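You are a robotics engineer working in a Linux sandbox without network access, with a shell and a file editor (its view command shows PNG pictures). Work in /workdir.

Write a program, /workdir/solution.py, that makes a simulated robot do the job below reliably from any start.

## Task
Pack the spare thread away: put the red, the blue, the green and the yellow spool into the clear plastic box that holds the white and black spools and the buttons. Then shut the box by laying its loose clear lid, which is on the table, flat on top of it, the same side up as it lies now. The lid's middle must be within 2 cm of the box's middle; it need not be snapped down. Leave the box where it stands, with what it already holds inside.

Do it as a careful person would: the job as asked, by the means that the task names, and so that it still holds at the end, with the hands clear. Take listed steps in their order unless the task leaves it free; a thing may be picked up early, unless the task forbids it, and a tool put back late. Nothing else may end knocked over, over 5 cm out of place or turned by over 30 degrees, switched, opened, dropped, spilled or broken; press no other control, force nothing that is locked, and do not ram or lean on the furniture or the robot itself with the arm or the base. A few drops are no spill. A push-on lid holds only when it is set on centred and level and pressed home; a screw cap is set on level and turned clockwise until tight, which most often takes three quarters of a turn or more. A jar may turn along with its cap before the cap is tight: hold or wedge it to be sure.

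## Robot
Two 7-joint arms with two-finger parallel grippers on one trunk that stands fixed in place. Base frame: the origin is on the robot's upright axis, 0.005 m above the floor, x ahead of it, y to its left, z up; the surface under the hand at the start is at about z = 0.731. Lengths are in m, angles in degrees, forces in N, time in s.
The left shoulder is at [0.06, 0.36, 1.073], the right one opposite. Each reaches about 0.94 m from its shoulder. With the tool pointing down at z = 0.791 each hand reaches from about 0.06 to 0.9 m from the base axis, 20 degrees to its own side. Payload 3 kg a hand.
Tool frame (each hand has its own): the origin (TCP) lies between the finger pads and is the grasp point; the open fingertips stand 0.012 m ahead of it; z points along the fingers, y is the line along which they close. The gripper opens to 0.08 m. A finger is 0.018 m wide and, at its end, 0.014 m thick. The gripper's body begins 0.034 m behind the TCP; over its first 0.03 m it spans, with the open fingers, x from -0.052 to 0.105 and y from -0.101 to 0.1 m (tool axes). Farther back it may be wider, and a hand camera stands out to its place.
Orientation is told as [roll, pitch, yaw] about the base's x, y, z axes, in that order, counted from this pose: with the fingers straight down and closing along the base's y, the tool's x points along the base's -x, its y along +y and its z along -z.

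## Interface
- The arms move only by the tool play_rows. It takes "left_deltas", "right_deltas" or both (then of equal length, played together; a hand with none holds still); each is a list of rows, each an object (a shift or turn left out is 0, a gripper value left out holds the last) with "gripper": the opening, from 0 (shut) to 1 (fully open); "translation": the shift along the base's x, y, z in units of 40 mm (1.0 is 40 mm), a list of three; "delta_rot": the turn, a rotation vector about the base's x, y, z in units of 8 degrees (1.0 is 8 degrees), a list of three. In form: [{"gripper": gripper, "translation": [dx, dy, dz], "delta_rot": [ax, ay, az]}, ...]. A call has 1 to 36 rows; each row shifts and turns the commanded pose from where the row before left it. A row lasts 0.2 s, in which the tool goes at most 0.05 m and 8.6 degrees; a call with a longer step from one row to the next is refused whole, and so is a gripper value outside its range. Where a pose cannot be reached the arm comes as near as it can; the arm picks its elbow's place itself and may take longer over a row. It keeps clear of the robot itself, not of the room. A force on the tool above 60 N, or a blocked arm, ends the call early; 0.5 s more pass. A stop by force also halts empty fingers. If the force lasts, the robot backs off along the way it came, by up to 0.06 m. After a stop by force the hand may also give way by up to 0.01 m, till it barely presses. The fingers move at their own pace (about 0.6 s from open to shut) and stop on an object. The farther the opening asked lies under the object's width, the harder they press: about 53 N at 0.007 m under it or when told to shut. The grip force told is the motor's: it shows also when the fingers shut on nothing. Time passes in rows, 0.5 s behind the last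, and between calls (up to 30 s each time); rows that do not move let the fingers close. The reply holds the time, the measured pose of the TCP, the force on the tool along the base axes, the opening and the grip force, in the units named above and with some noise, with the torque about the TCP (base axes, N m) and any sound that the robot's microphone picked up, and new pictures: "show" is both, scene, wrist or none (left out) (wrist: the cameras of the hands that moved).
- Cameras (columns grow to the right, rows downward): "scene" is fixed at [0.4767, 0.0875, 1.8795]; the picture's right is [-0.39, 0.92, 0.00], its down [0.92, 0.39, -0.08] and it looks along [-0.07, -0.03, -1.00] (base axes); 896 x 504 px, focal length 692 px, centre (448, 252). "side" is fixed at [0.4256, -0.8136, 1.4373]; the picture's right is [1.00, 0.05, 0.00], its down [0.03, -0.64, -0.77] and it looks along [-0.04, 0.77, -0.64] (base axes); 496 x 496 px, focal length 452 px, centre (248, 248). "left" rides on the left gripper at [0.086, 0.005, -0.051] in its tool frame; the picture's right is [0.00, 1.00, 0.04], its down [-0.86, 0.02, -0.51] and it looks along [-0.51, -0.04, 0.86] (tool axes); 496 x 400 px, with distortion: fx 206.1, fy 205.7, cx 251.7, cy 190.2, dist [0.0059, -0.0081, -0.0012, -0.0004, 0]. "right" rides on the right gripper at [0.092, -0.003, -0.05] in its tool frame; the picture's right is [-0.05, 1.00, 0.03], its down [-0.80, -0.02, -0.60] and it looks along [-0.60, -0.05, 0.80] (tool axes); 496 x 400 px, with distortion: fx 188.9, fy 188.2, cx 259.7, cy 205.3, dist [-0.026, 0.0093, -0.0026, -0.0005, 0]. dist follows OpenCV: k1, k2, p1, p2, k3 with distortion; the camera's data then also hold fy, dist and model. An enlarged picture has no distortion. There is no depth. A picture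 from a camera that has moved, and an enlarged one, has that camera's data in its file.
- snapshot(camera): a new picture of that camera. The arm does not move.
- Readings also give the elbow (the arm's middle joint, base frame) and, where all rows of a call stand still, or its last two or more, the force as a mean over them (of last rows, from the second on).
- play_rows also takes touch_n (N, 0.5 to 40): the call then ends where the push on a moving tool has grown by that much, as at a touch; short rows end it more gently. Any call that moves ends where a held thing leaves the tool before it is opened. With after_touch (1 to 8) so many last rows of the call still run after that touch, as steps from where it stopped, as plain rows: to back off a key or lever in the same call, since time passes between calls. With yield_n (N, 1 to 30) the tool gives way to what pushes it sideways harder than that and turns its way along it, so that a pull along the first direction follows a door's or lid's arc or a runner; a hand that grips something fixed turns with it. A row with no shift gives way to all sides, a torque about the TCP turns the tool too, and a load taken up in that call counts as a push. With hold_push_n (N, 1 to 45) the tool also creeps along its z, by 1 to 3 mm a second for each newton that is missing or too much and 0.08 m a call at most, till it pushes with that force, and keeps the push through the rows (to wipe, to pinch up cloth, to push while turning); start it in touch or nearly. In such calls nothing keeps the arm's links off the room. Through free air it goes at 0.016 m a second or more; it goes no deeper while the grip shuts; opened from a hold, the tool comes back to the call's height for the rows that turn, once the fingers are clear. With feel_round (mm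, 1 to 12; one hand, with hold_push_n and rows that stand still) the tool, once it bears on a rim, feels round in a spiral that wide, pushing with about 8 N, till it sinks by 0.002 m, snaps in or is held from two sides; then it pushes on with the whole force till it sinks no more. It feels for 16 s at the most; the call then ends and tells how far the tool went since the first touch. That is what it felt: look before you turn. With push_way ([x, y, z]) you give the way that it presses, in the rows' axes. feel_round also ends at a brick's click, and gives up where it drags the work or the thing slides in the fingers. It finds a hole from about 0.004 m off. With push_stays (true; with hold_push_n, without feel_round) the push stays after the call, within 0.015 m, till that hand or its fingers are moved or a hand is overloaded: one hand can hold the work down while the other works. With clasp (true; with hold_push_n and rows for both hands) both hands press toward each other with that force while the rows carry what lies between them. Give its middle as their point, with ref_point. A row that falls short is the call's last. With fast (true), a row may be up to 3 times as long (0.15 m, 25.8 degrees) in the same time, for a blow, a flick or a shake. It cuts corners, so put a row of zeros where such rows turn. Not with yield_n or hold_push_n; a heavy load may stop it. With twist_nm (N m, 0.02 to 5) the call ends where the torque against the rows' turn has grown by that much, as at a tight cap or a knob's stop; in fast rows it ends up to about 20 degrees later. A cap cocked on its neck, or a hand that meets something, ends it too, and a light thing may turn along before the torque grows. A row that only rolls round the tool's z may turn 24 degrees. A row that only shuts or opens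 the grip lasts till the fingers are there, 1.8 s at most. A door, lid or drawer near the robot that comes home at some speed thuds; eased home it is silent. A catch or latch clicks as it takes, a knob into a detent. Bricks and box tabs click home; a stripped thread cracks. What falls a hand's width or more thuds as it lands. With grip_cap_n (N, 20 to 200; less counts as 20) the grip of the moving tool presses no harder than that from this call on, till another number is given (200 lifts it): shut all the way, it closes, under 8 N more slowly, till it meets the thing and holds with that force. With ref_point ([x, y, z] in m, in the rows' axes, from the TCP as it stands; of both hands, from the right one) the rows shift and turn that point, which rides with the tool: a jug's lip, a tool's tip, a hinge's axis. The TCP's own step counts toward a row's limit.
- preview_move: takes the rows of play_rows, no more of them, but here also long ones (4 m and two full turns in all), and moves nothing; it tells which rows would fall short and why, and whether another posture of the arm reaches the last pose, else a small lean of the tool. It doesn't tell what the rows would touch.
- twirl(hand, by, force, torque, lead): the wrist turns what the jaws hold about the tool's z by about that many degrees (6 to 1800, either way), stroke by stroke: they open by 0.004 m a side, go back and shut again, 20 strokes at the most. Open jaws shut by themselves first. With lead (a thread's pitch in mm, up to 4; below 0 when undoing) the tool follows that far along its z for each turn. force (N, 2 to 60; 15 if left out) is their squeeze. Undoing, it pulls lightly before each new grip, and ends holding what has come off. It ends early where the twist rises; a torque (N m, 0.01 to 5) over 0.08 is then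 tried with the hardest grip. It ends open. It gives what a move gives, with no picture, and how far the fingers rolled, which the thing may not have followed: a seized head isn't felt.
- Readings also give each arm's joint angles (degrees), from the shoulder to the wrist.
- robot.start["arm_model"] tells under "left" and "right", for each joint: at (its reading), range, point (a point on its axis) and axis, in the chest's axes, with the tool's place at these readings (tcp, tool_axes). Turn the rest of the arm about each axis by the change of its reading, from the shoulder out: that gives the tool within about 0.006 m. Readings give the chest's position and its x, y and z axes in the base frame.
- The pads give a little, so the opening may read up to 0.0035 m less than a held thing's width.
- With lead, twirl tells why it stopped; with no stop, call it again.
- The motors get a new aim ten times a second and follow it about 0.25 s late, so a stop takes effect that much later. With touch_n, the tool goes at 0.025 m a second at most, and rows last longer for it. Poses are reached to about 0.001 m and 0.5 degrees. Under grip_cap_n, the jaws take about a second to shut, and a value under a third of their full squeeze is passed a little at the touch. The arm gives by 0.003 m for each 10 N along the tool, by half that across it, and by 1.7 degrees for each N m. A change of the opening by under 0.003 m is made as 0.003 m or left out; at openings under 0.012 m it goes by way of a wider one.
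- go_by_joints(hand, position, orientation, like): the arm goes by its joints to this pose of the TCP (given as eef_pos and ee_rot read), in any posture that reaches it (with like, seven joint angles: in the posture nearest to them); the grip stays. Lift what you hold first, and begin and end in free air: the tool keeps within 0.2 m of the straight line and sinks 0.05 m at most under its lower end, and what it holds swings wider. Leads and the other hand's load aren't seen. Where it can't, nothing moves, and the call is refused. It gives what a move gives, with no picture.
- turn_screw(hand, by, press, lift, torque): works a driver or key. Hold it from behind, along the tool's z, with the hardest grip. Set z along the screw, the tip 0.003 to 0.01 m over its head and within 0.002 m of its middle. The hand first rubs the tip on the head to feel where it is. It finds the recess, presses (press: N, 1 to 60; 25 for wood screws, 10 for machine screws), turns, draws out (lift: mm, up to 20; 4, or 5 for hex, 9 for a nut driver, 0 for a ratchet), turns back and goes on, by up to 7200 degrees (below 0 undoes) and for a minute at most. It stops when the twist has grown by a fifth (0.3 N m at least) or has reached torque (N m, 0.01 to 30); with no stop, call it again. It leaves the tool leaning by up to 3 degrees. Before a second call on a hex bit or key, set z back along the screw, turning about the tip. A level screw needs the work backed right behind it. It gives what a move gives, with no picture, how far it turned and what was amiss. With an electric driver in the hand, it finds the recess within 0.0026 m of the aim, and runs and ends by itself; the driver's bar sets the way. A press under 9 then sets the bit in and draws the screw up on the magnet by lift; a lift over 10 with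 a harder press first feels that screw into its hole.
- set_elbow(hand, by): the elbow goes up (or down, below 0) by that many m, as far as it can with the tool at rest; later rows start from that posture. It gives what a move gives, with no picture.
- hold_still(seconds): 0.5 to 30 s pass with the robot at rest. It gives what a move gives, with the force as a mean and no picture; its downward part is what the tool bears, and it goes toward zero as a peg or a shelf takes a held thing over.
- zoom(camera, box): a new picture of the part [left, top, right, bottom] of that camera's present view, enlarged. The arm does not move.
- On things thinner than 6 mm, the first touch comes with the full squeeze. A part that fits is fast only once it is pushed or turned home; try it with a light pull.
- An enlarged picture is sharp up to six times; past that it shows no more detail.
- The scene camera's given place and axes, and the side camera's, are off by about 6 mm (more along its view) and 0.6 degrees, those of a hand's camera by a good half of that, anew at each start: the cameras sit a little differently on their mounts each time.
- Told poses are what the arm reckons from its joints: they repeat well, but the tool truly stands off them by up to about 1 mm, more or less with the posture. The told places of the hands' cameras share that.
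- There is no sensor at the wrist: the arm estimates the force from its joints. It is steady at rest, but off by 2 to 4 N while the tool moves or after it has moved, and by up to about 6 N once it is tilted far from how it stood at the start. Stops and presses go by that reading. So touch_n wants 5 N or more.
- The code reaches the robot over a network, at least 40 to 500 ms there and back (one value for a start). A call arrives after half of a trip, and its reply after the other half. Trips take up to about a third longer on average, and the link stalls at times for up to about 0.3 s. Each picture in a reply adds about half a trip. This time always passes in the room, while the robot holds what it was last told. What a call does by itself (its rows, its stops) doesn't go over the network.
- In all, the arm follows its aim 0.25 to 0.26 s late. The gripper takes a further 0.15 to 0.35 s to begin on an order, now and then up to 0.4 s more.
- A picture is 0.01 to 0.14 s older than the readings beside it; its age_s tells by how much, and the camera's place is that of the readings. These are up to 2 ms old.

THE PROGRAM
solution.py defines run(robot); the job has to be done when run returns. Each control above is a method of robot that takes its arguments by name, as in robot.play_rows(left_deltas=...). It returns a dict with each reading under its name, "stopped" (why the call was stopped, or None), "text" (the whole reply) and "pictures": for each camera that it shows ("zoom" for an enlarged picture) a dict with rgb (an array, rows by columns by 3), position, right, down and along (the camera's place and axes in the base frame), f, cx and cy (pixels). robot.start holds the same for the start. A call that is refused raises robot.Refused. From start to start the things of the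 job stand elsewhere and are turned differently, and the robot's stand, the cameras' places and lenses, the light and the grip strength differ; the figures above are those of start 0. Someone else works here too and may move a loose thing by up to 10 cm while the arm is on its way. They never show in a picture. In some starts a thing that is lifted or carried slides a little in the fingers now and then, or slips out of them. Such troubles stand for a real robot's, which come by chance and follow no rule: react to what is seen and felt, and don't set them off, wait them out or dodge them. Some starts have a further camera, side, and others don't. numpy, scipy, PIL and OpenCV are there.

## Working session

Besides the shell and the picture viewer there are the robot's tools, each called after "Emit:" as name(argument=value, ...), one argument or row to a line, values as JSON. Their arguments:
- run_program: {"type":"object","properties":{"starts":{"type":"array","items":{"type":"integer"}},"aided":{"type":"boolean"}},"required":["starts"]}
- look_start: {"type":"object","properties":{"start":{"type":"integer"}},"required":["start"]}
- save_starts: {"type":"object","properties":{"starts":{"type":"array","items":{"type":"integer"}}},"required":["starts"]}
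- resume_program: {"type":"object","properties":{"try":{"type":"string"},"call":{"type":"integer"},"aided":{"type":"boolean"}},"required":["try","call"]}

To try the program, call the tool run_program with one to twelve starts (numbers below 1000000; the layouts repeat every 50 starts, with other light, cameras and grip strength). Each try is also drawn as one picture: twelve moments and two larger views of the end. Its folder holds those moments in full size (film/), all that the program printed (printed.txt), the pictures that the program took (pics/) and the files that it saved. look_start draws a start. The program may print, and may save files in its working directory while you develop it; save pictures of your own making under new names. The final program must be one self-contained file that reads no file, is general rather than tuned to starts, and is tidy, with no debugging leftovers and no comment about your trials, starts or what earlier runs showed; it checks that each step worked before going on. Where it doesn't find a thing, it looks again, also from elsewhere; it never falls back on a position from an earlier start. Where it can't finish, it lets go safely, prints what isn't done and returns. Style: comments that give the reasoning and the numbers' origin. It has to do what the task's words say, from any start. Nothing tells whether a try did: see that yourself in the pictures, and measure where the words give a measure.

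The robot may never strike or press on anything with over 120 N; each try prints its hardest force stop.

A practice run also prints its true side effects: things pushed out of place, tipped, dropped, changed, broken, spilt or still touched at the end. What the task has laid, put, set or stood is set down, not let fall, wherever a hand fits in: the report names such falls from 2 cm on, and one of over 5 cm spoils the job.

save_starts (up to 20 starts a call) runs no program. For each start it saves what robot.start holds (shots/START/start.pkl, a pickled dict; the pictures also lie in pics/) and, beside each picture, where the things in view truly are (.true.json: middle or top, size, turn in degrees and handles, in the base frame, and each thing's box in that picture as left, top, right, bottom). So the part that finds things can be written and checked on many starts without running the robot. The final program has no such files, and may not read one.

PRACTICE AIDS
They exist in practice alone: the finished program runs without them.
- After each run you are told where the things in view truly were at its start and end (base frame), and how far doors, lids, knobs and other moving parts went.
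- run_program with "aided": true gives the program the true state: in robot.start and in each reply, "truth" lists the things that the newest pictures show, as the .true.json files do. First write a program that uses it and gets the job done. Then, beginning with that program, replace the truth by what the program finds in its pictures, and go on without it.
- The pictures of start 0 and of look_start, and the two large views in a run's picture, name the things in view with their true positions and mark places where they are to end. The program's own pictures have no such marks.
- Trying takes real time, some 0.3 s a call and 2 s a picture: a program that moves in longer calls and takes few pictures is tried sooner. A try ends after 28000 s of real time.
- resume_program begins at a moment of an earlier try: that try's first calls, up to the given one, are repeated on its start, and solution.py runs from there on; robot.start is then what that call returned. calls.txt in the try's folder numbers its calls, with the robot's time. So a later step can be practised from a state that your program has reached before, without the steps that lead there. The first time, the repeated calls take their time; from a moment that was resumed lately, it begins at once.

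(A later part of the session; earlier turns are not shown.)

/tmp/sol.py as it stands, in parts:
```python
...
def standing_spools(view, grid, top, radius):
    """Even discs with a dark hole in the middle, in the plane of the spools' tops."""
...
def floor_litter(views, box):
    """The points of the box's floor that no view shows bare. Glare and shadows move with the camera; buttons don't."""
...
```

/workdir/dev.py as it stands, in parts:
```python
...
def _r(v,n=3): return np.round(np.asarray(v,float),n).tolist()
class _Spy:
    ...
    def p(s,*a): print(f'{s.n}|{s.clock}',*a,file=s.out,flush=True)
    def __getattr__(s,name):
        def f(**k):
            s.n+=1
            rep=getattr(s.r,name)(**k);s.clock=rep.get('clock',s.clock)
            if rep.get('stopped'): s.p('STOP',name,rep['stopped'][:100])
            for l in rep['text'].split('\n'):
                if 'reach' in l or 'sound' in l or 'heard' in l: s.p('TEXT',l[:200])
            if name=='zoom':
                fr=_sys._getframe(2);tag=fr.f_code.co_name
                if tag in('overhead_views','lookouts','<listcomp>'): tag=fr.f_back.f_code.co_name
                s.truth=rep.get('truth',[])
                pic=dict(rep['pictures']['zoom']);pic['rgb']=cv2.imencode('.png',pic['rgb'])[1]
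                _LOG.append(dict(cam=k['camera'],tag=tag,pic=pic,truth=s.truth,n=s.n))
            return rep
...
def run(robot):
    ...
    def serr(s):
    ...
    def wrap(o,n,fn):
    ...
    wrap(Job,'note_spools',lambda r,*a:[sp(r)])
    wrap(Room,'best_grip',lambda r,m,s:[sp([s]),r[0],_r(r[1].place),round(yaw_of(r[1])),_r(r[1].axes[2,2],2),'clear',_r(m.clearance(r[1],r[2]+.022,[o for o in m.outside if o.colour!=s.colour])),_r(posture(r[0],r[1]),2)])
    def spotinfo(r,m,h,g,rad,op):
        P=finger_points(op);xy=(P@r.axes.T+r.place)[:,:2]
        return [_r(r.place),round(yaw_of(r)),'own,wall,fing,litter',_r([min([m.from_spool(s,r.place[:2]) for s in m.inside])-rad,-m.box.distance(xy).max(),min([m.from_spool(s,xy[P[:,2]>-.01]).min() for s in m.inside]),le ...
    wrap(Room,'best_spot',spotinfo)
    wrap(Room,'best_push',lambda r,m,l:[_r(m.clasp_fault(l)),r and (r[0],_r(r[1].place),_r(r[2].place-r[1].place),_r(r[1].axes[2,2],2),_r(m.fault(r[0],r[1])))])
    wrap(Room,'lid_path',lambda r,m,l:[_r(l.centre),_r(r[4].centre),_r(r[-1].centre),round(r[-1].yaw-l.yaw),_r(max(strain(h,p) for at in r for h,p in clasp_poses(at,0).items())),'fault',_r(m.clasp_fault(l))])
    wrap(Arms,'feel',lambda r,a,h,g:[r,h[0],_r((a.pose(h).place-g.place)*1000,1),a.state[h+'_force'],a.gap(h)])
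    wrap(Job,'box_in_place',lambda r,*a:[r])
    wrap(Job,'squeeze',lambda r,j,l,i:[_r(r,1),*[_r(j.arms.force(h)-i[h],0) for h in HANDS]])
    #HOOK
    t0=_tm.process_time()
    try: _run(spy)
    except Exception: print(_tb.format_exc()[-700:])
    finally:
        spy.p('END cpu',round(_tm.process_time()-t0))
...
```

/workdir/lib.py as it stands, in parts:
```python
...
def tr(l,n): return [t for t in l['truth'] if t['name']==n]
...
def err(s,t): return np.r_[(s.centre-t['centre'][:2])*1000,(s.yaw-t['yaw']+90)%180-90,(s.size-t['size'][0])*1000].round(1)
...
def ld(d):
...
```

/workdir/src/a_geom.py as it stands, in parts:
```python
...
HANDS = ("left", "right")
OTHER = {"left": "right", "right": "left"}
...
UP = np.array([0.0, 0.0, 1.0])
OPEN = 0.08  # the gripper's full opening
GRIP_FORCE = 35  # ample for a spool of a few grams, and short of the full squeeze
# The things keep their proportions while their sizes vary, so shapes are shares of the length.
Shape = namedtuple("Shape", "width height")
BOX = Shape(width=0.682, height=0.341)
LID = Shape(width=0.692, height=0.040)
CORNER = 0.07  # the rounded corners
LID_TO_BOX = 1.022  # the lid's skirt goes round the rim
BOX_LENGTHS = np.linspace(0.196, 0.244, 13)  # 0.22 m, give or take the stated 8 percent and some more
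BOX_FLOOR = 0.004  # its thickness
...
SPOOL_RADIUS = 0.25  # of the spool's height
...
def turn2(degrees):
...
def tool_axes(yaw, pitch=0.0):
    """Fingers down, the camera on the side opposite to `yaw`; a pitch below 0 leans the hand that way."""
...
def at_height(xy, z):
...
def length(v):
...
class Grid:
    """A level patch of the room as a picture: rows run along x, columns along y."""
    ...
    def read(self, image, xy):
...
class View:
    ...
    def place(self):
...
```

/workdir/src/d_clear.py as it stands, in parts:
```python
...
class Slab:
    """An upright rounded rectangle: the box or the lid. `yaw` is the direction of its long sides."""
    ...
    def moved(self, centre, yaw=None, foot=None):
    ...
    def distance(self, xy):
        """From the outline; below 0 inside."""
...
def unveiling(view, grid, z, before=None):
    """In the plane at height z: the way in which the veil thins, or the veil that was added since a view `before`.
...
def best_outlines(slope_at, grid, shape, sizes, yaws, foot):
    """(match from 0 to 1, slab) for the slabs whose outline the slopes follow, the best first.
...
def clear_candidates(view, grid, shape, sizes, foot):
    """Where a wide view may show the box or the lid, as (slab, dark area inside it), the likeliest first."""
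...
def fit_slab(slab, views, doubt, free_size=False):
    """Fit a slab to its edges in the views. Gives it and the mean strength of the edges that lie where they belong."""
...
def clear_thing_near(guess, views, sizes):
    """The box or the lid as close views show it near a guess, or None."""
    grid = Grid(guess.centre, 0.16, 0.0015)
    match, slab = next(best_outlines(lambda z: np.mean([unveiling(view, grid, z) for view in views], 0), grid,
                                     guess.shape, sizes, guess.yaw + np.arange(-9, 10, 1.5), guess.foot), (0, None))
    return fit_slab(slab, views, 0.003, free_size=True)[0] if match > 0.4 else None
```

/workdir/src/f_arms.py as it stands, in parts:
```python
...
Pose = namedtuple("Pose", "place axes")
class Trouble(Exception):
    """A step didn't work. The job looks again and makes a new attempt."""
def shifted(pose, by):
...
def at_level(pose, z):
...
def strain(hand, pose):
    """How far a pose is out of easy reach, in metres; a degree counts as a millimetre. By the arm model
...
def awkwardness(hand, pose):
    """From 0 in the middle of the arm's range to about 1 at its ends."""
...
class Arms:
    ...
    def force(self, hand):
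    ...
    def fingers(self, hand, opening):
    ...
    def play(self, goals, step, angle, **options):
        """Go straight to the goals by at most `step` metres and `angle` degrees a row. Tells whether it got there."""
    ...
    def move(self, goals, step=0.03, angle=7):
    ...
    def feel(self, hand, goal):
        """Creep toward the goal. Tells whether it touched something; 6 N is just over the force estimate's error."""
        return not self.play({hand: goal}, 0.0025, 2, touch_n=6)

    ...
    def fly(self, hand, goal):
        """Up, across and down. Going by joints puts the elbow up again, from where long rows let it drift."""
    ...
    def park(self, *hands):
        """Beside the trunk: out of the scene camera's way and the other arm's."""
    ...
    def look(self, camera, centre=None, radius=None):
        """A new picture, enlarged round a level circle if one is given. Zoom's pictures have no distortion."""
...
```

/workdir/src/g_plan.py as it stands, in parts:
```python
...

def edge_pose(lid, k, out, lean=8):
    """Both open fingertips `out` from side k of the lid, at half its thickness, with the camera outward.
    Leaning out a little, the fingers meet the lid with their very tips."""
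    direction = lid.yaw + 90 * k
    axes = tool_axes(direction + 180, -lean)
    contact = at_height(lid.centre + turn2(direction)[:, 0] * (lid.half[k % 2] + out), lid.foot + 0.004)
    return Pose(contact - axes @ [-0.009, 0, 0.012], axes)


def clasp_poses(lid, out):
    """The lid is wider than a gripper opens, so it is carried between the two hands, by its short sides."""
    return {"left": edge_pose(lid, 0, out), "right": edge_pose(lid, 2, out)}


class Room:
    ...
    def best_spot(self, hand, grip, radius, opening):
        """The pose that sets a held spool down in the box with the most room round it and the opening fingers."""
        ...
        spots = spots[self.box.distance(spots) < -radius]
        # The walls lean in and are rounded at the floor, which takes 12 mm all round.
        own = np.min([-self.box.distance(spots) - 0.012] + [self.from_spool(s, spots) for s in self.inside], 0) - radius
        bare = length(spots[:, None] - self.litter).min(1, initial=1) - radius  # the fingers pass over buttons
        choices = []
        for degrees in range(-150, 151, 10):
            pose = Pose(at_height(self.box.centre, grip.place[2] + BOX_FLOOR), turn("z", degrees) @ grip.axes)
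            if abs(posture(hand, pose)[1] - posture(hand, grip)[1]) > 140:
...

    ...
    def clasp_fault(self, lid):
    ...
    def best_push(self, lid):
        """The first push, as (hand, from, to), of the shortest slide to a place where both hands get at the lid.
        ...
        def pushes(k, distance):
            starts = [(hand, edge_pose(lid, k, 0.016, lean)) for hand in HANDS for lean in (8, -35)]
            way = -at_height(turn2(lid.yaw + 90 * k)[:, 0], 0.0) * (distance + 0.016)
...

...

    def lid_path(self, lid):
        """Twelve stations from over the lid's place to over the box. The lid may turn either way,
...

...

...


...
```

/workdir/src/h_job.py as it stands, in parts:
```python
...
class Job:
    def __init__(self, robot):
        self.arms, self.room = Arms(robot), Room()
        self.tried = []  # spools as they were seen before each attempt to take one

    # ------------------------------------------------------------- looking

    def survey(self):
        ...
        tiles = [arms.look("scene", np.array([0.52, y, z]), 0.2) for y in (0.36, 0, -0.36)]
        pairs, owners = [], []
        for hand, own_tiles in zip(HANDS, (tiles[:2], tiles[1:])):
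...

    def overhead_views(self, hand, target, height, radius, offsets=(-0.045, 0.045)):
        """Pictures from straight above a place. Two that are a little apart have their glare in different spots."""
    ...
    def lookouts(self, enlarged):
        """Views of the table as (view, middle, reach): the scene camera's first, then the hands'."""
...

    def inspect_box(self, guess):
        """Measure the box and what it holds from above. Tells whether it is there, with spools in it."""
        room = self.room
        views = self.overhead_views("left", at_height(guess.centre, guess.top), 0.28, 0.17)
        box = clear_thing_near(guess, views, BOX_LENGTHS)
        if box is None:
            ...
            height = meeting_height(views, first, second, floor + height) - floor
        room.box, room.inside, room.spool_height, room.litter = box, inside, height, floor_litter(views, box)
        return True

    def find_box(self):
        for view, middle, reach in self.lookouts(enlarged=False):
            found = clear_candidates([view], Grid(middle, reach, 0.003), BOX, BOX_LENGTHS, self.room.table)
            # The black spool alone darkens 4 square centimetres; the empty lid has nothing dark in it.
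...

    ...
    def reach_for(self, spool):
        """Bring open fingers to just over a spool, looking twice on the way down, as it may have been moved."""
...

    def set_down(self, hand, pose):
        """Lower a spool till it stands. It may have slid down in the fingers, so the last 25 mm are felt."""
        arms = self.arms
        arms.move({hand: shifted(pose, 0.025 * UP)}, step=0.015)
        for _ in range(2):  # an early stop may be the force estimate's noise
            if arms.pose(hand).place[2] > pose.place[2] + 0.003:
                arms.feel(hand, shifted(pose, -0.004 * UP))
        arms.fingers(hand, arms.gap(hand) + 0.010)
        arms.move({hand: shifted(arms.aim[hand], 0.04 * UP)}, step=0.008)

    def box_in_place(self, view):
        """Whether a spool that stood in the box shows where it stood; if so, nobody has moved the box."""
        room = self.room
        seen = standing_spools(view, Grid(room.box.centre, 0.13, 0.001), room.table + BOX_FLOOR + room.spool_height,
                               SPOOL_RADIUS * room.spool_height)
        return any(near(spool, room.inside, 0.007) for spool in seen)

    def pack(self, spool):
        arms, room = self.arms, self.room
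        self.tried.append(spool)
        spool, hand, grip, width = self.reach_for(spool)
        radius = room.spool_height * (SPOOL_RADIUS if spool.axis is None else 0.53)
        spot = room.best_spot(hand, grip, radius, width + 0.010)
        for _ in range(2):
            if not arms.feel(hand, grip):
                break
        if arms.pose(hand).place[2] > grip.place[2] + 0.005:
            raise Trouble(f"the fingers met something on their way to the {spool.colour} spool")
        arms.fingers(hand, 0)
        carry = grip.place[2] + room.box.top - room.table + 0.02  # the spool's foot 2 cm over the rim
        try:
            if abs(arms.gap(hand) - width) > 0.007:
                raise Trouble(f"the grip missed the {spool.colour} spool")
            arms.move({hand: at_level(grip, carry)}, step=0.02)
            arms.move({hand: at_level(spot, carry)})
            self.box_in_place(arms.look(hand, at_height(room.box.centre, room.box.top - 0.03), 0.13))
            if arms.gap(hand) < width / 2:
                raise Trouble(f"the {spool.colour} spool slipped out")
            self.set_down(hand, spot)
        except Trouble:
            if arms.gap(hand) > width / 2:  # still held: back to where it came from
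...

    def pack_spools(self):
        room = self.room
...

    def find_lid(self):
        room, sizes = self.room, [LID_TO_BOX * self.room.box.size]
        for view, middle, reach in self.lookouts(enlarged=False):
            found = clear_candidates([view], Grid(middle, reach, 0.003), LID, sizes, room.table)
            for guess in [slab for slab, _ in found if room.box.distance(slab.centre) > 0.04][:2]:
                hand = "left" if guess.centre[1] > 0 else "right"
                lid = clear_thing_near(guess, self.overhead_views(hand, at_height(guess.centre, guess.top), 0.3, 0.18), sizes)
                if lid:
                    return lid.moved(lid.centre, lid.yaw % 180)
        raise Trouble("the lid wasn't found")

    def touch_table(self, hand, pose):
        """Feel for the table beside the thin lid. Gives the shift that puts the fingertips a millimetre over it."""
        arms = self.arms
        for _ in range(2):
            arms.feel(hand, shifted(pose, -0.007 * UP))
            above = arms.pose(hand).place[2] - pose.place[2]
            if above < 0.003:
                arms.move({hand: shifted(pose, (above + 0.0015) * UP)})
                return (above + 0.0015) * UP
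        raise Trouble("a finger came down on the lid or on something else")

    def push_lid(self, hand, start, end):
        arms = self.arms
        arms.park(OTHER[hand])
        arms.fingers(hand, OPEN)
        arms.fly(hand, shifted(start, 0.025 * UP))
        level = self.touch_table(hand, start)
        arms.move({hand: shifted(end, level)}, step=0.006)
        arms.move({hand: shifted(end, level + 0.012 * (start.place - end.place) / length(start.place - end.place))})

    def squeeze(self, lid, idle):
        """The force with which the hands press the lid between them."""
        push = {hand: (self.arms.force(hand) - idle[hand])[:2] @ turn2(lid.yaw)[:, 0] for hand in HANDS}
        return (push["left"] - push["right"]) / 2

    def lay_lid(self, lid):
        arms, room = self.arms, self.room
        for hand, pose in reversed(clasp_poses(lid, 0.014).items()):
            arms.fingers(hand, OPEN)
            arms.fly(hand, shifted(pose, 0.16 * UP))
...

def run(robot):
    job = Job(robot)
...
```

```bash
cd /workdir; grep -l clear_candidates t*.py; cat t12.py | head -30; ls shots/0 shots/0/pics
```

```text
t10.py
t12.py
t3.py
t9.py
from lib import *
ims=[]
for d in ('runs/010_start2','runs/010_start1','runs/010_start23'):
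    L,z=ld(d);t=tr(L[14],'clear sewing box')[0];B=Slab(BOX,t['centre'][:2],t['yaw'],t['size'][0],z);print(t['size'])
    V=[L[i]['v'] for i in(15,16)]
    for v in V:
        for k in range(4):
            p,n,u=B.side(k,np.linspace(-1,1,120),v.place);e,s=edge_near(v,p,n,.004);print('  %.2f'%s,((e-p[0])@n*1000).round(1),end='')
        print()
        g=Grid(B.centre,.17,.001);rgb=np.log(smooth(v.from_above(g,B.top)[0],.8)+8);ve=rgb[...,2]-.6*rgb[...,0]
        ims.append(np.dstack([np.clip((ve-np.median(ve))*500+128,0,255).astype(np.uint8)]*3))
    print([err(s,t) for sz in BOX_LENGTHS for s,_ in clear_candidates(V,Grid(B.centre,.19,.003),BOX,[sz],z)[:1]])
    s,q=fit_slab(B,V,.006,True);print(err(s,t),q)
mont(ims,6,'pics/v.png',280)
shots/0:
pics
start.pkl

shots/0/pics:
000_left.json
000_left.png
000_left.true.json
000_right.json
000_right.png
000_right.true.json
000_scene.json
000_scene.png
000_scene.true.json
000_side.json
000_side.png
000_side.true.json
```

```bash
cd /workdir; cat t10.py; echo ----; cat t9.py
```

```text
from lib import *
ims=[]
for d in ('runs/010_start2','runs/010_start6'):
    L,z=ld(d);t=tr(L[14],'clear sewing box')[0];B=Slab(BOX,t['centre'][:2],t['yaw'],t['size'][0],z)
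    C=clear_candidates([L[14]['v']],Grid([.52,0],(.34,.75),.003),BOX,BOX_LENGTHS,z);print([(err(s,t),round(d*1e4)) for s,d in C[:4]])
    ims+=[draw(L[i]['v'],[]) for i in(15,16)]
    v=L[15]['v'];ims.append(np.dstack([np.clip(saturation(smooth(v.rgb,1),wood_colour(v.rgb))*200,0,255).astype(np.uint8)]*3))
L,z=ld('runs/010_start2');ims+=[draw(L[i]['v'],[]) for i in(19,20)]
L,z=ld('runs/010_start6');ims+=[draw(L[14]['v'],[])]
mont(ims,3,'pics/v.png',380)
----
from lib import *
ims=[]
def cmap(views,box):
    grid = Grid(box.centre, 0.14, 0.002);C=[];R=[]
    for view in views:
        rgb = smooth(view.from_above(grid, box.foot + BOX_FLOOR)[0], 0.7)
        bare=cv2.medianBlur(rgb.astype(np.uint8),25).astype(np.float32)
        C.append(np.abs(np.log((rgb+8)/(bare+8))).max(-1)+length(tint(rgb)-tint(bare)));R.append(rgb[...,::-1].astype(np.uint8))
    c=np.min(C,0)*(box.distance(grid.xy) < -0.014)
    m=ndimage.binary_opening(c>.16,iterations=2)
    return R+[np.dstack([np.clip(c*800,0,255)]*2+[m*255]).astype(np.uint8)]
for d in ('runs/009_start0','runs/009_start1'):
    L,z=ld(d);I=[i for i,l in enumerate(L) if l['tag']=='inspect_box'][::2]
    t=tr(L[14],'clear sewing box')[0];t0=time.time()
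    C=clear_candidates([L[14]['v']],Grid([.52,0],(.34,.75),.003),BOX,BOX_LENGTHS,z);print([(err(s,t),round(d*1e4)) for s,d in C[:3]],time.time()-t0)
    for i in I:
        V=[L[i]['v'],L[i+1]['v']];b=clear_thing_near(C[0][0],V,BOX_LENGTHS);print(err(b,t),end='')
        if i==I[0]: ims+=cmap(V,b)
    print()
for d in ('runs/008_start2','runs/008_start8','runs/008_start18','runs/008_start21'):
    L,z=loadcal(d);t=tr(L[0],'clear sewing box')[0]
    C=clear_candidates([L[0]['v']],Grid([.52,0],(.34,.75),.003),BOX,BOX_LENGTHS,z);print([(err(s,t),round(d*1e4)) for s,d in C[:3]])
    V=[L[16]['v'],L[17]['v']];b=clear_thing_near(C[0][0],V,BOX_LENGTHS);print(err(b,t));ims+=cmap(V,b)
mont(ims,6,'pics/v.png',250)
```

```bash
cd /workdir; cat > ed.py <<'E'
def sub(f,a,b,n=1):
    f='/workdir/src/'+f if '/' not in f else f
    s=open(f).read(); assert a in s,(f,a); open(f,'w').write(s.replace(a,b,n))
def between(f,a,b,new):
    f='/workdir/src/'+f if '/' not in f else f
    s=open(f).read();i=s.index(a);j=s.index(b,i) if b else len(s);open(f,'w').write(s[:i]+new+s[j:])
E
python - <<'E'
from ed import *
sub('a_geom.py','''Shape = namedtuple("Shape", "width height")
BOX = Shape(width=0.682, height=0.341)
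LID = Shape(width=0.692, height=0.040)''','''# `proof` is how much of an outline has to show; the box needs less, as the spools in it confirm it.
Shape = namedtuple("Shape", "width height proof")
BOX = Shape(width=0.682, height=0.341, proof=0.45)
LID = Shape(width=0.692, height=0.040, proof=0.66)''')
sub('d_clear.py','if match > 0.4 else None','if match > guess.shape.proof else None')
open('src/d_clear.py','a').write('''

def lid_laid_on(box, views, before):
    """The lid that has come onto the box since the same views were taken `before`, or None."""
    grid = Grid(box.centre, 0.2, 0.002)

    def slope_at(z):
        return np.mean([unveiling(view, grid, z, earlier) for view, earlier in zip(views, before)], 0)

    found = best_outlines(slope_at, grid, LID, [LID_TO_BOX * box.size], box.yaw + np.arange(-90, 90, 2), box.top - 0.005)
    match, lid = next(found, (0, None))
    return lid if match > BOX.proof else None
''')
sub('f_arms.py','''        """Creep toward the goal. Tells whether it touched something; 6 N is just over the force estimate's error."""
        return not self.play({hand: goal}, 0.0025, 2, touch_n=6)''','''        """Creep down to the goal or to a touch, and tell how far over the goal it ended. 6 N is just over the force
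        estimate's error, so an early stop may be noise and is tried once more."""
        for _ in range(2):
            if self.play({hand: goal}, 0.0012, 2, touch_n=6) or self.pose(hand).place[2] < goal.place[2] + 0.007:
                break
        return self.pose(hand).place[2] - goal.place[2]''')
g='g_plan.py'
between(g,'def edge_pose','def clasp_poses','''def edge_pose(lid, k, out, lean=2):
    """Both open fingertips `out` from side k of the lid and level with its foot, with the camera outward.
    Leaning out a little, the fingers meet the lid low down, with their very tips."""
    direction = lid.yaw + 90 * k
    axes = tool_axes(direction + 180, -lean)
    contact = at_height(lid.centre + turn2(direction)[:, 0] * (lid.half[k % 2] + out), lid.foot)
    return Pose(contact - axes @ [-0.009, 0, 0.012], axes)


''')
sub(g,'for lean in (8, -35)','for lean in (2, -35)')
sub(g,'''        # The walls lean in and are rounded at the floor, which takes 12 mm all round.
        own = np.min([-self.box.distance(spots) - 0.012]''','''        level = max(grip.place[2] + BOX_FLOOR, self.box.top - 0.031)  # the gripper's body stays over the rim
        # The walls and their rounding at the floor take 8 mm all round.
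        own = np.min([-self.box.distance(spots) - 0.008]''')
sub(g,'at_height(self.box.centre, grip.place[2] + BOX_FLOOR)','at_height(self.box.centre, level)')
sub(g,'''    def lid_path(self''','''    def centring_push(self, lid):
        """For a lid that lies askew on the box: the push, as (hand, from, to), on the side where it sticks out most."""
        seat = lid.moved(self.box.centre, self.box.yaw, self.box.top - 0.015)  # what sticks out may hang down
        corners = (lid.centre - seat.centre + (SIGNS * lid.half) @ turn2(lid.yaw).T) @ turn2(seat.yaw)
        out = np.r_[corners.max(0) - seat.half, -corners.min(0) - seat.half]
        start, end = (edge_pose(seat, out.argmax(), gap) for gap in (out.max() + 0.014, 0.003))
        return min(HANDS, key=lambda hand: strain(hand, start) + 1e-3 * awkwardness(hand, start)), start, end

    def lid_path(self''')
sub('a_geom.py','OPEN = 0.08','SIGNS = np.array([[1, 1], [1, -1], [-1, -1], [-1, 1]])\nOPEN = 0.08')
h='h_job.py'
sub(h,'pairs, owners = [], []','pairs = []')
sub(h,'''before each attempt to take one
''','''before each attempt to take one
        self.open_box_views = []
        self.lid_was_lifted = False
''')
sub(h,'''floor_litter(views, box)
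''','''floor_litter(views, box)
        self.open_box_views = views
''')
sub(h,'''        views = self.overhead_views("left", at_height(guess.centre, guess.top), 0.28, 0.17)
''','''        views = self.box_views(guess)
''')
sub(h,'''    def inspect_box(self''','''    def box_views(self, box):
        return self.overhead_views("left", at_height(box.centre, box.top), 0.28, 0.18)

    def inspect_box(self''')
sub(h,'clear_candidates([view], Grid(middle, reach, 0.003), BOX, BOX_LENGTHS, self.room.table)','clear_candidates(view, Grid(middle, reach, 0.003), BOX, BOX_LENGTHS[1::2], self.room.table)')
between(h,'    def set_down','    def pack_spools','''    def set_down(self, hand, pose):
        """Lower a spool till it stands. It may have slid down in the fingers, so the last 20 mm are felt."""
        arms = self.arms
        arms.move({hand: shifted(pose, 0.02 * UP)}, step=0.015)
        arms.feel(hand, shifted(pose, -0.003 * UP))
        arms.fingers(hand, arms.gap(hand) + 0.010)
        arms.move({hand: shifted(arms.aim[hand], 0.04 * UP)}, step=0.008)

    def box_in_place(self, camera):
        """Whether a spool that stood in the box shows where it stood; if so, nobody has moved the box."""
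        room = self.room
        top = room.table + BOX_FLOOR + room.spool_height
        view = self.arms.look(camera, at_height(room.box.centre, top), 0.13)
        seen = standing_spools(view, Grid(room.box.centre, 0.13, 0.001), top, SPOOL_RADIUS * room.spool_height)
        return any(length(spool.xy - known.xy) < 0.007 for spool in seen for known in room.inside)

    def pack(self, spool):
        arms, room = self.arms, self.room
        self.tried.append(spool)
        spool, hand, grip, width = self.reach_for(spool)
        radius = room.spool_height * (SPOOL_RADIUS if spool.axis is None else 0.53)
        if arms.feel(hand, grip) > 0.007:
            raise Trouble(f"the fingers met something on their way to the {spool.colour} spool")
        arms.move({hand: grip})
        arms.fingers(hand, 0)
        if abs(arms.gap(hand) - width) > 0.007:
            arms.fingers(hand, max(arms.gap(hand), width) + 0.015)
            raise Trouble(f"the grip missed the {spool.colour} spool")
        spot = room.best_spot(hand, grip, radius, width + 0.010)
        carry = grip.place[2] + room.box.top - room.table + 0.02  # the spool's foot 2 cm over the rim
        try:
            arms.move({hand: at_level(grip, carry)}, step=0.02)
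            arms.move({hand: at_level(spot, carry)})
            if not self.box_in_place(hand):
                self.find_box()
                spot = room.best_spot(hand, grip, radius, width + 0.010)
                arms.park(OTHER[hand])
                arms.fly(hand, at_level(spot, carry))
            if arms.gap(hand) < width / 2:
                raise Trouble(f"the {spool.colour} spool slipped out")
            self.set_down(hand, spot)
        except Trouble:
            if arms.gap(hand) > width / 2:  # still held: back to where it came from
                arms.park(OTHER[hand])
                arms.fly(hand, at_level(grip, carry))
                self.set_down(hand, grip)
            raise

''')
between(h,'    def find_lid','def run(robot)','''    def find_lid(self):
        room, size = self.room, LID_TO_BOX * self.room.box.size
        for view, middle, reach in self.lookouts(enlarged=False):
            found = clear_candidates(view, Grid(middle, reach, 0.003), LID, [size], room.table)
            for guess in [slab for slab, _ in found if room.box.distance(slab.centre) > 0.04][:2]:
                hand = "left" if guess.centre[1] > 0 else "right"
                views = self.overhead_views(hand, at_height(guess.centre, guess.top), 0.3, 0.18)
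                lid = clear_thing_near(guess, views, size + np.array([-0.003, 0, 0.003]))
                if lid:
                    return lid.moved(lid.centre, lid.yaw % 180)
        raise Trouble("the lid wasn't found")

    def touch_table(self, hand, pose):
        """Feel for the table beside the thin lid. Gives the shift with which the fingertips just graze it."""
        self.arms.move({hand: shifted(pose, 0.013 * UP)}, step=0.01)
        above = self.arms.feel(hand, shifted(pose, -0.004 * UP)) - 0.004
        if above > 0.004:  # about half the lid's thickness
            raise Trouble("a finger came down on the lid or on something else")
        self.arms.move({hand: shifted(pose, above * UP)})
        return above * UP

    def push_lid(self, hand, start, end, on_table):
        arms = self.arms
        arms.park(OTHER[hand])
        arms.fingers(hand, OPEN)
        arms.fly(hand, shifted(start, 0.04 * UP))
        level = self.touch_table(hand, start) + 0.001 * UP if on_table else arms.feel(hand, start) * UP
        back = 0.012 * (start.place - end.place) / length(start.place - end.place)
        for pose in (start, end, shifted(end, back)):
            arms.move({hand: shifted(pose, level)}, step=0.006)

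    def squeeze(self, lid, idle):
        """The force with which the hands press the lid between them."""
        push = {hand: (self.arms.force(hand) - idle[hand])[:2] @ turn2(lid.yaw)[:, 0] for hand in HANDS}
        return (push["left"] - push["right"]) / 2

    def lid_in_place(self, lid):
        views = [self.arms.look(hand, at_height(lid.centre, lid.top), 0.15) for hand in HANDS]
        seen, strength = fit_slab(lid, views, 0.006)
        return strength > 0.3 and length(seen.centre - lid.centre) < 0.007

    def lay_lid(self, lid):
        arms, room = self.arms, self.room
        beside = clasp_poses(lid, 0.014)
        for hand in reversed(HANDS):
            arms.fingers(hand, OPEN)
            arms.fly(hand, shifted(beside[hand], 0.16 * UP))
        if not self.lid_in_place(lid):
            raise Trouble("the lid isn't where it was seen")
        arms.move({hand: shifted(pose, 0.07 * UP) for hand, pose in beside.items()}, step=0.02)
        self.lid_in_place(lid)
        level = {hand: self.touch_table(hand, pose) for hand, pose in beside.items()}
        self.lid_in_place(lid)
        idle = {hand: arms.force(hand) for hand in HANDS}

        def hold(at, out, step):
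            arms.move({hand: shifted(pose, level[hand]) for hand, pose in clasp_poses(at, out).items()}, step, 2)

        # The arms give by 1.5 mm for each 10 N, and the wrists by about as much again.
        for out in np.arange(-0.004, -0.0095, -0.001):
            hold(lid, out, 0.002)
            if self.squeeze(lid, idle) > 18:
                break
        else:
            hold(lid, 0.014, 0.004)
            raise Trouble("the lid isn't between the hands")
        self.lid_was_lifted = True
        passed = [lid]
        try:
            for at in room.lid_path(lid):
                hold(at, out, 0.007)
                passed.append(at)
                if self.squeeze(at, idle) < 9:
                    raise Trouble("the lid slipped")
            for camera in ("scene",) + HANDS:
                self.box_in_place(camera)
        except Trouble:
            if self.squeeze(at, idle) > 4:  # still held: back the way it came
                for at in reversed(passed):
                    hold(at, out, 0.005)
                hold(lid, 0.016, 0.002)
            raise
        # The two arms don't give alike under the squeeze, so go by where they are.
        astray = np.mean([arms.pose(hand).place - arms.aim[hand].place for hand in HANDS], 0)
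        for foot, gap in ((room.box.top + 0.008, out), (room.box.top - 0.002, out), (room.box.top - 0.002, 0.016)):
            hold(at.moved(at.centre - astray[:2], foot=foot), gap, 0.002)

    def close_box(self):
        """Look, take the next step that the lid needs, and look again."""
        room = self.room
        for _ in range(8):
            lid = self.lid_was_lifted and lid_laid_on(room.box, self.box_views(room.box), self.open_box_views)
            # 12 mm leaves room for this measurement's error within the 2 cm that the task allows.
            if lid and length(lid.centre - room.box.centre) < 0.012 and abs(lid.yaw - room.box.yaw) < 7:
                return
            if lid:
                self.push_lid(*room.centring_push(lid), on_table=False)
                continue
            if self.lid_was_lifted:
                self.pack_spools()  # an attempt went wrong, so make sure of the box and what it holds
                self.lid_was_lifted = False
            lid = self.find_lid()
            push = room.best_push(lid) if room.clasp_fault(lid) > 0.002 else None
            if push:
                self.push_lid(*push, on_table=True)
            else:
                self.lay_lid(lid)
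        raise Trouble("the lid doesn't go where it should")


''')
sub('/workdir/dev.py',"lambda r,a,h,g:[r,h[0],","lambda r,a,h,g:[h[0],")
sub('/workdir/dev.py',"    #HOOK","""    wrap(None,'lid_laid_on',lambda r,b,*a:[serr(r),r and _r([*(r.centre-b.centre)*1000,r.yaw-b.yaw],1)])
    _bo=best_outlines
    def bo(*a):
        r=list(islice(_bo(*a),5));spy.p('outlines',[round(float(m),2) for m,_ in r[:3]],r and serr(r[0][1]));return iter(r)
    G['best_outlines']=bo
    #HOOK""")
sub('/workdir/dev.py',"if tag in('overhead_views','lookouts','<listcomp>'): tag=fr.f_back.f_code.co_name","while tag in('overhead_views','lookouts','<listcomp>','box_views'): fr=fr.f_back;tag=fr.f_code.co_name")
E
cat > t10.py <<'E'
from lib import *
for d in sys.argv[1:]:
    L,z=ld(d);t=tr(L[14],'clear sewing box')[0];t0=time.time();g=Grid([.52,0],(.34,.75),.003)
    C=clear_candidates(L[14]['v'],g,BOX,BOX_LENGTHS[1::2],z);print(d,*[f'{np.abs(err(s,t)[:2]).max():.0f}mm,{err(s,t)[2]:.0f}d,{d*1e4:.0f}' for s,d in C[:3]],end=' | ')
    u=tr(L[14],'sewing box lid')[0]
    C=clear_candidates(L[14]['v'],g,LID,[t['size'][0]*1.022],z);print(*[f'{np.abs(err(s,u)[:2]).max():.0f}mm,{err(s,u)[2]:.0f}d' for s,d in C[:2]],round(time.time()-t0),end=' | ')
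    if L[-1]['tag']=='close_box':
        b=[l['v'] for l in L if l['tag']=='inspect_box'][-2:];B=Slab(BOX,t['centre'][:2],t['yaw'],t['size'][0],z)
        s=lid_laid_on(B,[l['v'] for l in L[-2:]],b);print(s and err(s,tr(L[-1],'sewing box lid')[0]),s and s.centre-B.centre,end='')
    print()
E
python t10.py runs/009* runs/010*; ./build.sh dev
```

```text
runs/009_start0 1mm,-1d,5 429mm,-1d,0 188mm,-89d,3 | 457mm,-1d 2mm,-1d 5 | [-2.   0.   0.  -3.3] [0.    0.002]
runs/009_start1 1mm,2d,9 322mm,10d,0 221mm,86d,4 | 335mm,-6d 4mm,2d 5 | 
runs/010_start1 1mm,2d,9 322mm,10d,0 221mm,86d,4 | 338mm,-6d 4mm,2d 4 | [-2.   1.   0.  -2.9] [-0.004 -0.016]
runs/010_start18 2mm,-1d,10 508mm,-1d,0 104mm,-1d,0 | 522mm,-1d 5mm,-1d 4 | [-1.  1.  1. -4.] [0.002 0.   ]
runs/010_start2 1mm,2d,11 436mm,82d,1 305mm,-78d,0 | 441mm,-84d 3mm,0d 5 | 
runs/010_start21 2mm,1d,11 298mm,-7d,0 425mm,-3d,32 | 4mm,0d 297mm,8d 4 | [ 0.  -1.   0.  -3.3] [0.    0.002]
runs/010_start23 1mm,2d,8 568mm,-86d,0 98mm,-2d,76 | 592mm,86d 4mm,-2d 4 | [  4.  88. -88.  -3.] [-0.002  0.044]
runs/010_start6 7mm,2d,6 317mm,30d,0 391mm,2d,0 | 3mm,2d 318mm,-30d 5 | 
```

Emit:
run_program(
  starts=[2,3,4,5,6,23],
  aided=true,
)

```text
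start 2: the program ran to its end; ended at 458 s after 226 calls; force stops 0; side effects: none; picture: runs/013_start2/film.png
truly, at the start (base frame, m): thread spool middle [0.507, 0.375, 0.84], turned 39.0 degrees; clear sewing box middle [0.474, 0.058, 0.852], turned -178.0 degrees; thread spool middle [0.522, 0.5, 0.84], turned -149.0 degrees; thread spool middle [0.544, 0.444, 0.84], turned 38.0 degrees; thread spool middle [0.422, 0.313, 0.84], turned 61.0 degrees; sewing box lid middle [0.346, -0.378, 0.817], turned -96.0 degrees; lid middle [0.818, -0.147, 0.939], turned -91.0 degrees; thread spool middle [0.475, 0.036, 0.844], turned -178.0 degrees; small steel dish middle [0.715, -0.119, 0.828], turned -117.0 degrees; cleaning brush middle [0.729, -0.028, 0.821], turned -7.0 degrees; thread spool middle [0.516, 0.097, 0.844], turned -178.0 degrees; isopropyl alcohol bottle middle [0.818, -0.147, 0.878], turned -91.0 degrees; cross-head screwdriver middle [0.746, 0.026, 0.818], turned 7.0 degrees; star screwdriver middle [0.716, 0.068, 0.818], turned -5.0 degrees; flat screwdriver middle [0.695, 0.106, 0.818], turned 6.0 degrees; black test lead middle [0.72, -0.236, 0.819]
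truly, at the end (base frame, m): thread spool middle [0.455, 0.073, 0.844], turned 37.0 degrees; clear sewing box middle [0.474, 0.058, 0.852], turned -178.0 degrees; thread spool middle [0.532, 0.016, 0.844], turned 153.0 degrees; thread spool middle [0.422, 0.01, 0.844], turned -12.0 degrees; thread spool middle [0.542, 0.048, 0.844], turned 92.0 degrees; sewing box lid middle [0.475, 0.058, 0.894], turned 2.0 degrees
truly, parts that move: kitchen scale tare button slides from 0 (shut) to 2 (open) mm: -0 at the start, -0 to -0 on the way, -0 at the end; multimeter dial turns from 0 (shut) to 100 (open) degrees: 0 at the start, 0 to 0 on the way, 0 at the end

start 3: the program ran to its end; ended at 459 s after 247 calls; force stops 0; side effects: none; picture: runs/013_start3/film.png
truly, at the start (base frame, m): thread spool middle [0.333, 0.326, 0.851], turned -84.0 degrees; clear sewing box middle [0.415, 0.029, 0.863], turned -9.0 degrees; thread spool middle [0.424, 0.441, 0.851], turned 151.0 degrees; thread spool middle [0.355, 0.413, 0.851], turned -48.0 degrees; thread spool middle [0.544, 0.237, 0.851], turned 26.0 degrees; sewing box lid middle [0.333, -0.352, 0.827], turned -94.0 degrees; thread spool middle [0.419, 0.05, 0.855], turned -9.0 degrees; thread spool middle [0.367, -0.001, 0.855], turned -9.0 degrees; coat button middle [0.493, -0.016, 0.828], turned -9.0 degrees; coat button middle [0.501, 0.031, 0.828], turned -9.0 degrees; coat button middle [0.458, -0.011, 0.828], turned -9.0 degrees; coat button middle [0.466, 0.037, 0.828], turned -9.0 degrees; cross-head screwdriver middle [0.666, 0.057, 0.828], turned 0.0 degrees; cleaning brush middle [0.666, 0.01, 0.831], turned -2.0 degrees; scrap tray middle [0.66, 0.453, 0.838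], turned -85.0 degrees; scrap circuit board middle [0.66, 0.454, 0.828], turned -85.0 degrees
truly, at the end (base frame, m): thread spool middle [0.43, 0.01, 0.855], turned -94.0 degrees; clear sewing box middle [0.415, 0.029, 0.863], turned -9.0 degrees; thread spool middle [0.478, 0.068, 0.855], turned 81.0 degrees; thread spool middle [0.367, 0.087, 0.855], turned -108.0 degrees; thread spool middle [0.34, 0.051, 0.855], turned 66.0 degrees; sewing box lid middle [0.415, 0.03, 0.904], turned -9.0 degrees
truly, parts that move: kitchen scale tare button slides from 0 (shut) to 2 (open) mm: -0 at the start, -0 to -0 on the way, -0 at the end; multimeter dial turns from 0 (shut) to 100 (open) degrees: 0 at the start, 0 to 0 on the way, 0 at the end

start 4: the program ran to its end; ended at 383 s after 230 calls; force stops 0; side effects: none; picture: runs/013_start4/film.png
truly, at the start (base frame, m): thread spool middle [0.392, 0.115, 0.758], turned -75.0 degrees; clear sewing box middle [0.491, 0.098, 0.77], turned -94.0 degrees; thread spool middle [0.368, 0.365, 0.758], turned -7.0 degrees; thread spool middle [0.376, 0.226, 0.758], turned -77.0 degrees; thread spool middle [0.462, 0.298, 0.758], turned -105.0 degrees; sewing box lid middle [0.353, -0.371, 0.738], turned -94.0 degrees; lid middle [0.805, -0.146, 0.847], turned -62.0 degrees; cleaning brush middle [0.688, -0.045, 0.742], turned 6.0 degrees; cross-head screwdriver middle [0.686, 0.005, 0.739], turned 7.0 degrees; isopropyl alcohol bottle middle [0.805, -0.146, 0.793], turned -62.0 degrees; star screwdriver middle [0.67, 0.036, 0.739], turned -3.0 degrees; small steel dish middle [0.656, -0.135, 0.748], turned -82.0 degrees; flat screwdriver middle [0.672, 0.063, 0.739], turned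 0.0 degrees; loudspeaker middle [0.808, -0.074, 0.736], turned -114.0 degrees; charging socket drawer middle [0.94, -0.073, 0.822], slid to 0.0 (shut 0.0, open 0.096); vibration motor drawer middle [0.948, 0.023, 0.822], slid to 0.0 (shut 0.0, open 0.096)
truly, at the end (base frame, m): thread spool middle [0.488, 0.17, 0.762], turned -165.0 degrees; clear sewing box middle [0.491, 0.098, 0.77], turned -94.0 degrees; thread spool middle [0.479, 0.078, 0.762], turned -87.0 degrees; thread spool middle [0.513, 0.146, 0.762], turned -47.0 degrees; thread spool middle [0.48, 0.041, 0.762], turned -105.0 degrees; sewing box lid middle [0.49, 0.098, 0.807], turned -94.0 degrees
truly, parts that move: charging socket drawer slides from 0 (shut) to 96 (open) mm: 0 at the start, 0 to 0 on the way, 0 at the end; vibration motor drawer slides from 0 (shut) to 96 (open) mm: 0 at the start, 0 to 0 on the way, 0 at the end; kitchen scale tare button slides from 0 (shut) to 2 (open) mm: -0 at the start, -0 to -0 on the way, -0 at the end; multimeter dial turns from 0 (shut) to 100 (open) degrees: 0 at the start, 0 to 0 on the way, 0 at the end

start 5: the program ran to its end; ended at 360 s after 228 calls; force stops 0; side effects: none; picture: runs/013_start5/film.png
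truly, at the start (base frame, m): thread spool middle [0.493, 0.501, 0.758], turned 79.0 degrees; clear sewing box middle [0.479, 0.117, 0.77], turned -107.0 degrees; thread spool middle [0.542, 0.391, 0.758], turned 56.0 degrees; thread spool middle [0.384, 0.476, 0.758], turned 49.0 degrees; thread spool middle [0.34, 0.483, 0.758], turned 92.0 degrees; sewing box lid middle [0.433, -0.265, 0.738], turned -85.0 degrees; thread spool middle [0.498, 0.112, 0.761], turned -107.0 degrees; coat button middle [0.471, 0.042, 0.739], turned -107.0 degrees; coat button middle [0.48, 0.072, 0.739], turned -107.0 degrees; coat button middle [0.43, 0.055, 0.739], turned -107.0 degrees; coat button middle [0.439, 0.085, 0.739], turned -107.0 degrees; thread spool middle [0.459, 0.164, 0.761], turned -107.0 degrees; cross-head screwdriver middle [0.647, 0.135, 0.739], turned 12.0 degrees; cleaning brush middle [0.676, 0.093, 0.742], turned 24.0 degrees; star screwdriver middle [0.681, 0.187, 0.739], turned 6.0 degrees; black test lead plug middle [0.697, -0.168, 0.77], turned -85.0 degrees
truly, at the end (base frame, m): thread spool middle [0.508, 0.065, 0.762], turned 79.0 degrees; clear sewing box middle [0.48, 0.119, 0.77], turned -107.0 degrees; thread spool middle [0.504, 0.149, 0.762], turned 28.0 degrees; thread spool middle [0.456, 0.11, 0.762], turned 39.0 degrees; thread spool middle [0.505, 0.183, 0.762], turned -6.0 degrees; sewing box lid middle [0.48, 0.119, 0.806], turned -108.0 degrees
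truly, parts that move: sim card drawer slides from 0 (shut) to 96 (open) mm: 0 at the start, 0 to 0 on the way, 0 at the end; multimeter dial turns from 0 (shut) to 100 (open) degrees: 0 at the start, 0 to 0 on the way, 0 at the end; soldering station switch turns from 0 (shut) to 16 (open) degrees: -0 at the start, -0 to -0 on the way, -0 at the end; kitchen scale tare button slides from 0 (shut) to 2 (open) mm: -0 at the start, -0 to -0 on the way, -0 at the end

start 6: the program ran to its end; ended at 349 s after 214 calls; force stops 0; side effects: none; picture: runs/013_start6/film.png
truly, at the start (base frame, m): thread spool middle [0.445, 0.387, 0.814], turned 133.0 degrees; clear sewing box middle [0.408, -0.016, 0.827], turned -122.0 degrees; thread spool middle [0.39, 0.492, 0.814], turned -162.0 degrees; thread spool middle [0.374, 0.257, 0.814], turned 41.0 degrees; thread spool middle [0.528, 0.24, 0.814], turned -7.0 degrees; sewing box lid middle [0.34, -0.333, 0.793], turned -94.0 degrees; thread spool middle [0.426, -0.026, 0.818], turned -122.0 degrees; thread spool middle [0.4, 0.038, 0.818], turned -122.0 degrees; coat button middle [0.397, -0.063, 0.794], turned -122.0 degrees; coat button middle [0.358, -0.039, 0.794], turned -122.0 degrees; coat button middle [0.379, -0.092, 0.794], turned -122.0 degrees; coat button middle [0.34, -0.067, 0.794], turned -122.0 degrees; cross-head screwdriver middle [0.643, 0.072, 0.794], turned -8.0 degrees; small steel dish middle [0.684, -0.079, 0.803], turned -83.0 degrees; star screwdriver middle [0.679, 0.108, 0.794], turned -3.0 degrees; flat screwdriver middle [0.681, 0.137, 0.794], turned 0.0 degrees
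truly, at the end (base frame, m): thread spool middle [0.42, -0.085, 0.818], turned 133.0 degrees; clear sewing box middle [0.408, -0.016, 0.827], turned -122.0 degrees; thread spool middle [0.443, 0.009, 0.818], turned 138.0 degrees; thread spool middle [0.449, 0.047, 0.818], turned -18.0 degrees; thread spool middle [0.377, -0.012, 0.818], turned -7.0 degrees; sewing box lid middle [0.34, -0.333, 0.793], turned -94.0 degrees
truly, parts that move: kitchen scale tare button slides from 0 (shut) to 2 (open) mm: -0 at the start, -0 to -0 on the way, -0 at the end; multimeter dial turns from 0 (shut) to 100 (open) degrees: 0 at the start, 0 to 0 on the way, 0 at the end; soldering station switch turns from 0 (shut) to 16 (open) degrees: -0 at the start, -0 to -0 on the way, -0 at the end
Looking again: it found no way there; nothing moved
Looking again: it found no way there; nothing moved
Looking again: it found no way there; nothing moved
Looking again: it found no way there; nothing moved
Looking again: it found no way there; nothing moved
Not done: the spools are in the box, but the lid isn't on it.

start 23: the program ran to its end; ended at 402 s after 225 calls; force stops 0; side effects: none; picture: runs/013_start23/film.png
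truly, at the start (base frame, m): thread spool middle [0.544, 0.335, 0.806], turned 133.0 degrees; clear sewing box middle [0.468, 0.217, 0.82], turned -10.0 degrees; thread spool middle [0.38, 0.368, 0.806], turned -127.0 degrees; thread spool middle [0.554, 0.443, 0.806], turned -137.0 degrees; thread spool middle [0.431, 0.423, 0.806], turned 11.0 degrees; sewing box lid middle [0.357, -0.37, 0.786], turned -94.0 degrees; thread spool middle [0.422, 0.188, 0.81], turned -10.0 degrees; coat button middle [0.509, 0.178, 0.787], turned -10.0 degrees; coat button middle [0.543, 0.173, 0.787], turned -10.0 degrees; thread spool middle [0.472, 0.237, 0.81], turned -10.0 degrees; coat button middle [0.517, 0.224, 0.787], turned -10.0 degrees; star screwdriver middle [0.702, 0.068, 0.787], turned -3.0 degrees; coat button middle [0.55, 0.218, 0.787], turned -10.0 degrees; cross-head screwdriver middle [0.715, 0.041, 0.787], turned 8.0 degrees; flat screwdriver middle [0.704, 0.097, 0.787], turned 0.0 degrees; cleaning brush middle [0.698, -0.02, 0.79], turned 11.0 degrees
truly, at the end (base frame, m): thread spool middle [0.428, 0.27, 0.81], turned 93.0 degrees; clear sewing box middle [0.47, 0.215, 0.82], turned -10.0 degrees; thread spool middle [0.415, 0.236, 0.81], turned -128.0 degrees; thread spool middle [0.525, 0.254, 0.81], turned 152.0 degrees; thread spool middle [0.481, 0.194, 0.81], turned 11.0 degrees; sewing box lid middle [0.47, 0.214, 0.86], turned 170.0 degrees
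truly, parts that move: multimeter dial turns from 0 (shut) to 100 (open) degrees: 0 at the start, 0 to 0 on the way, 0 at the end
Looking again: a pose was out of reach
Looking again: a pose was out of reach
Looking again: a pose was out of reach
Looking again: a pose was out of reach
Looking again: a pose was out of reach
Not done: the spools are in the box, but the lid isn't on it.
```

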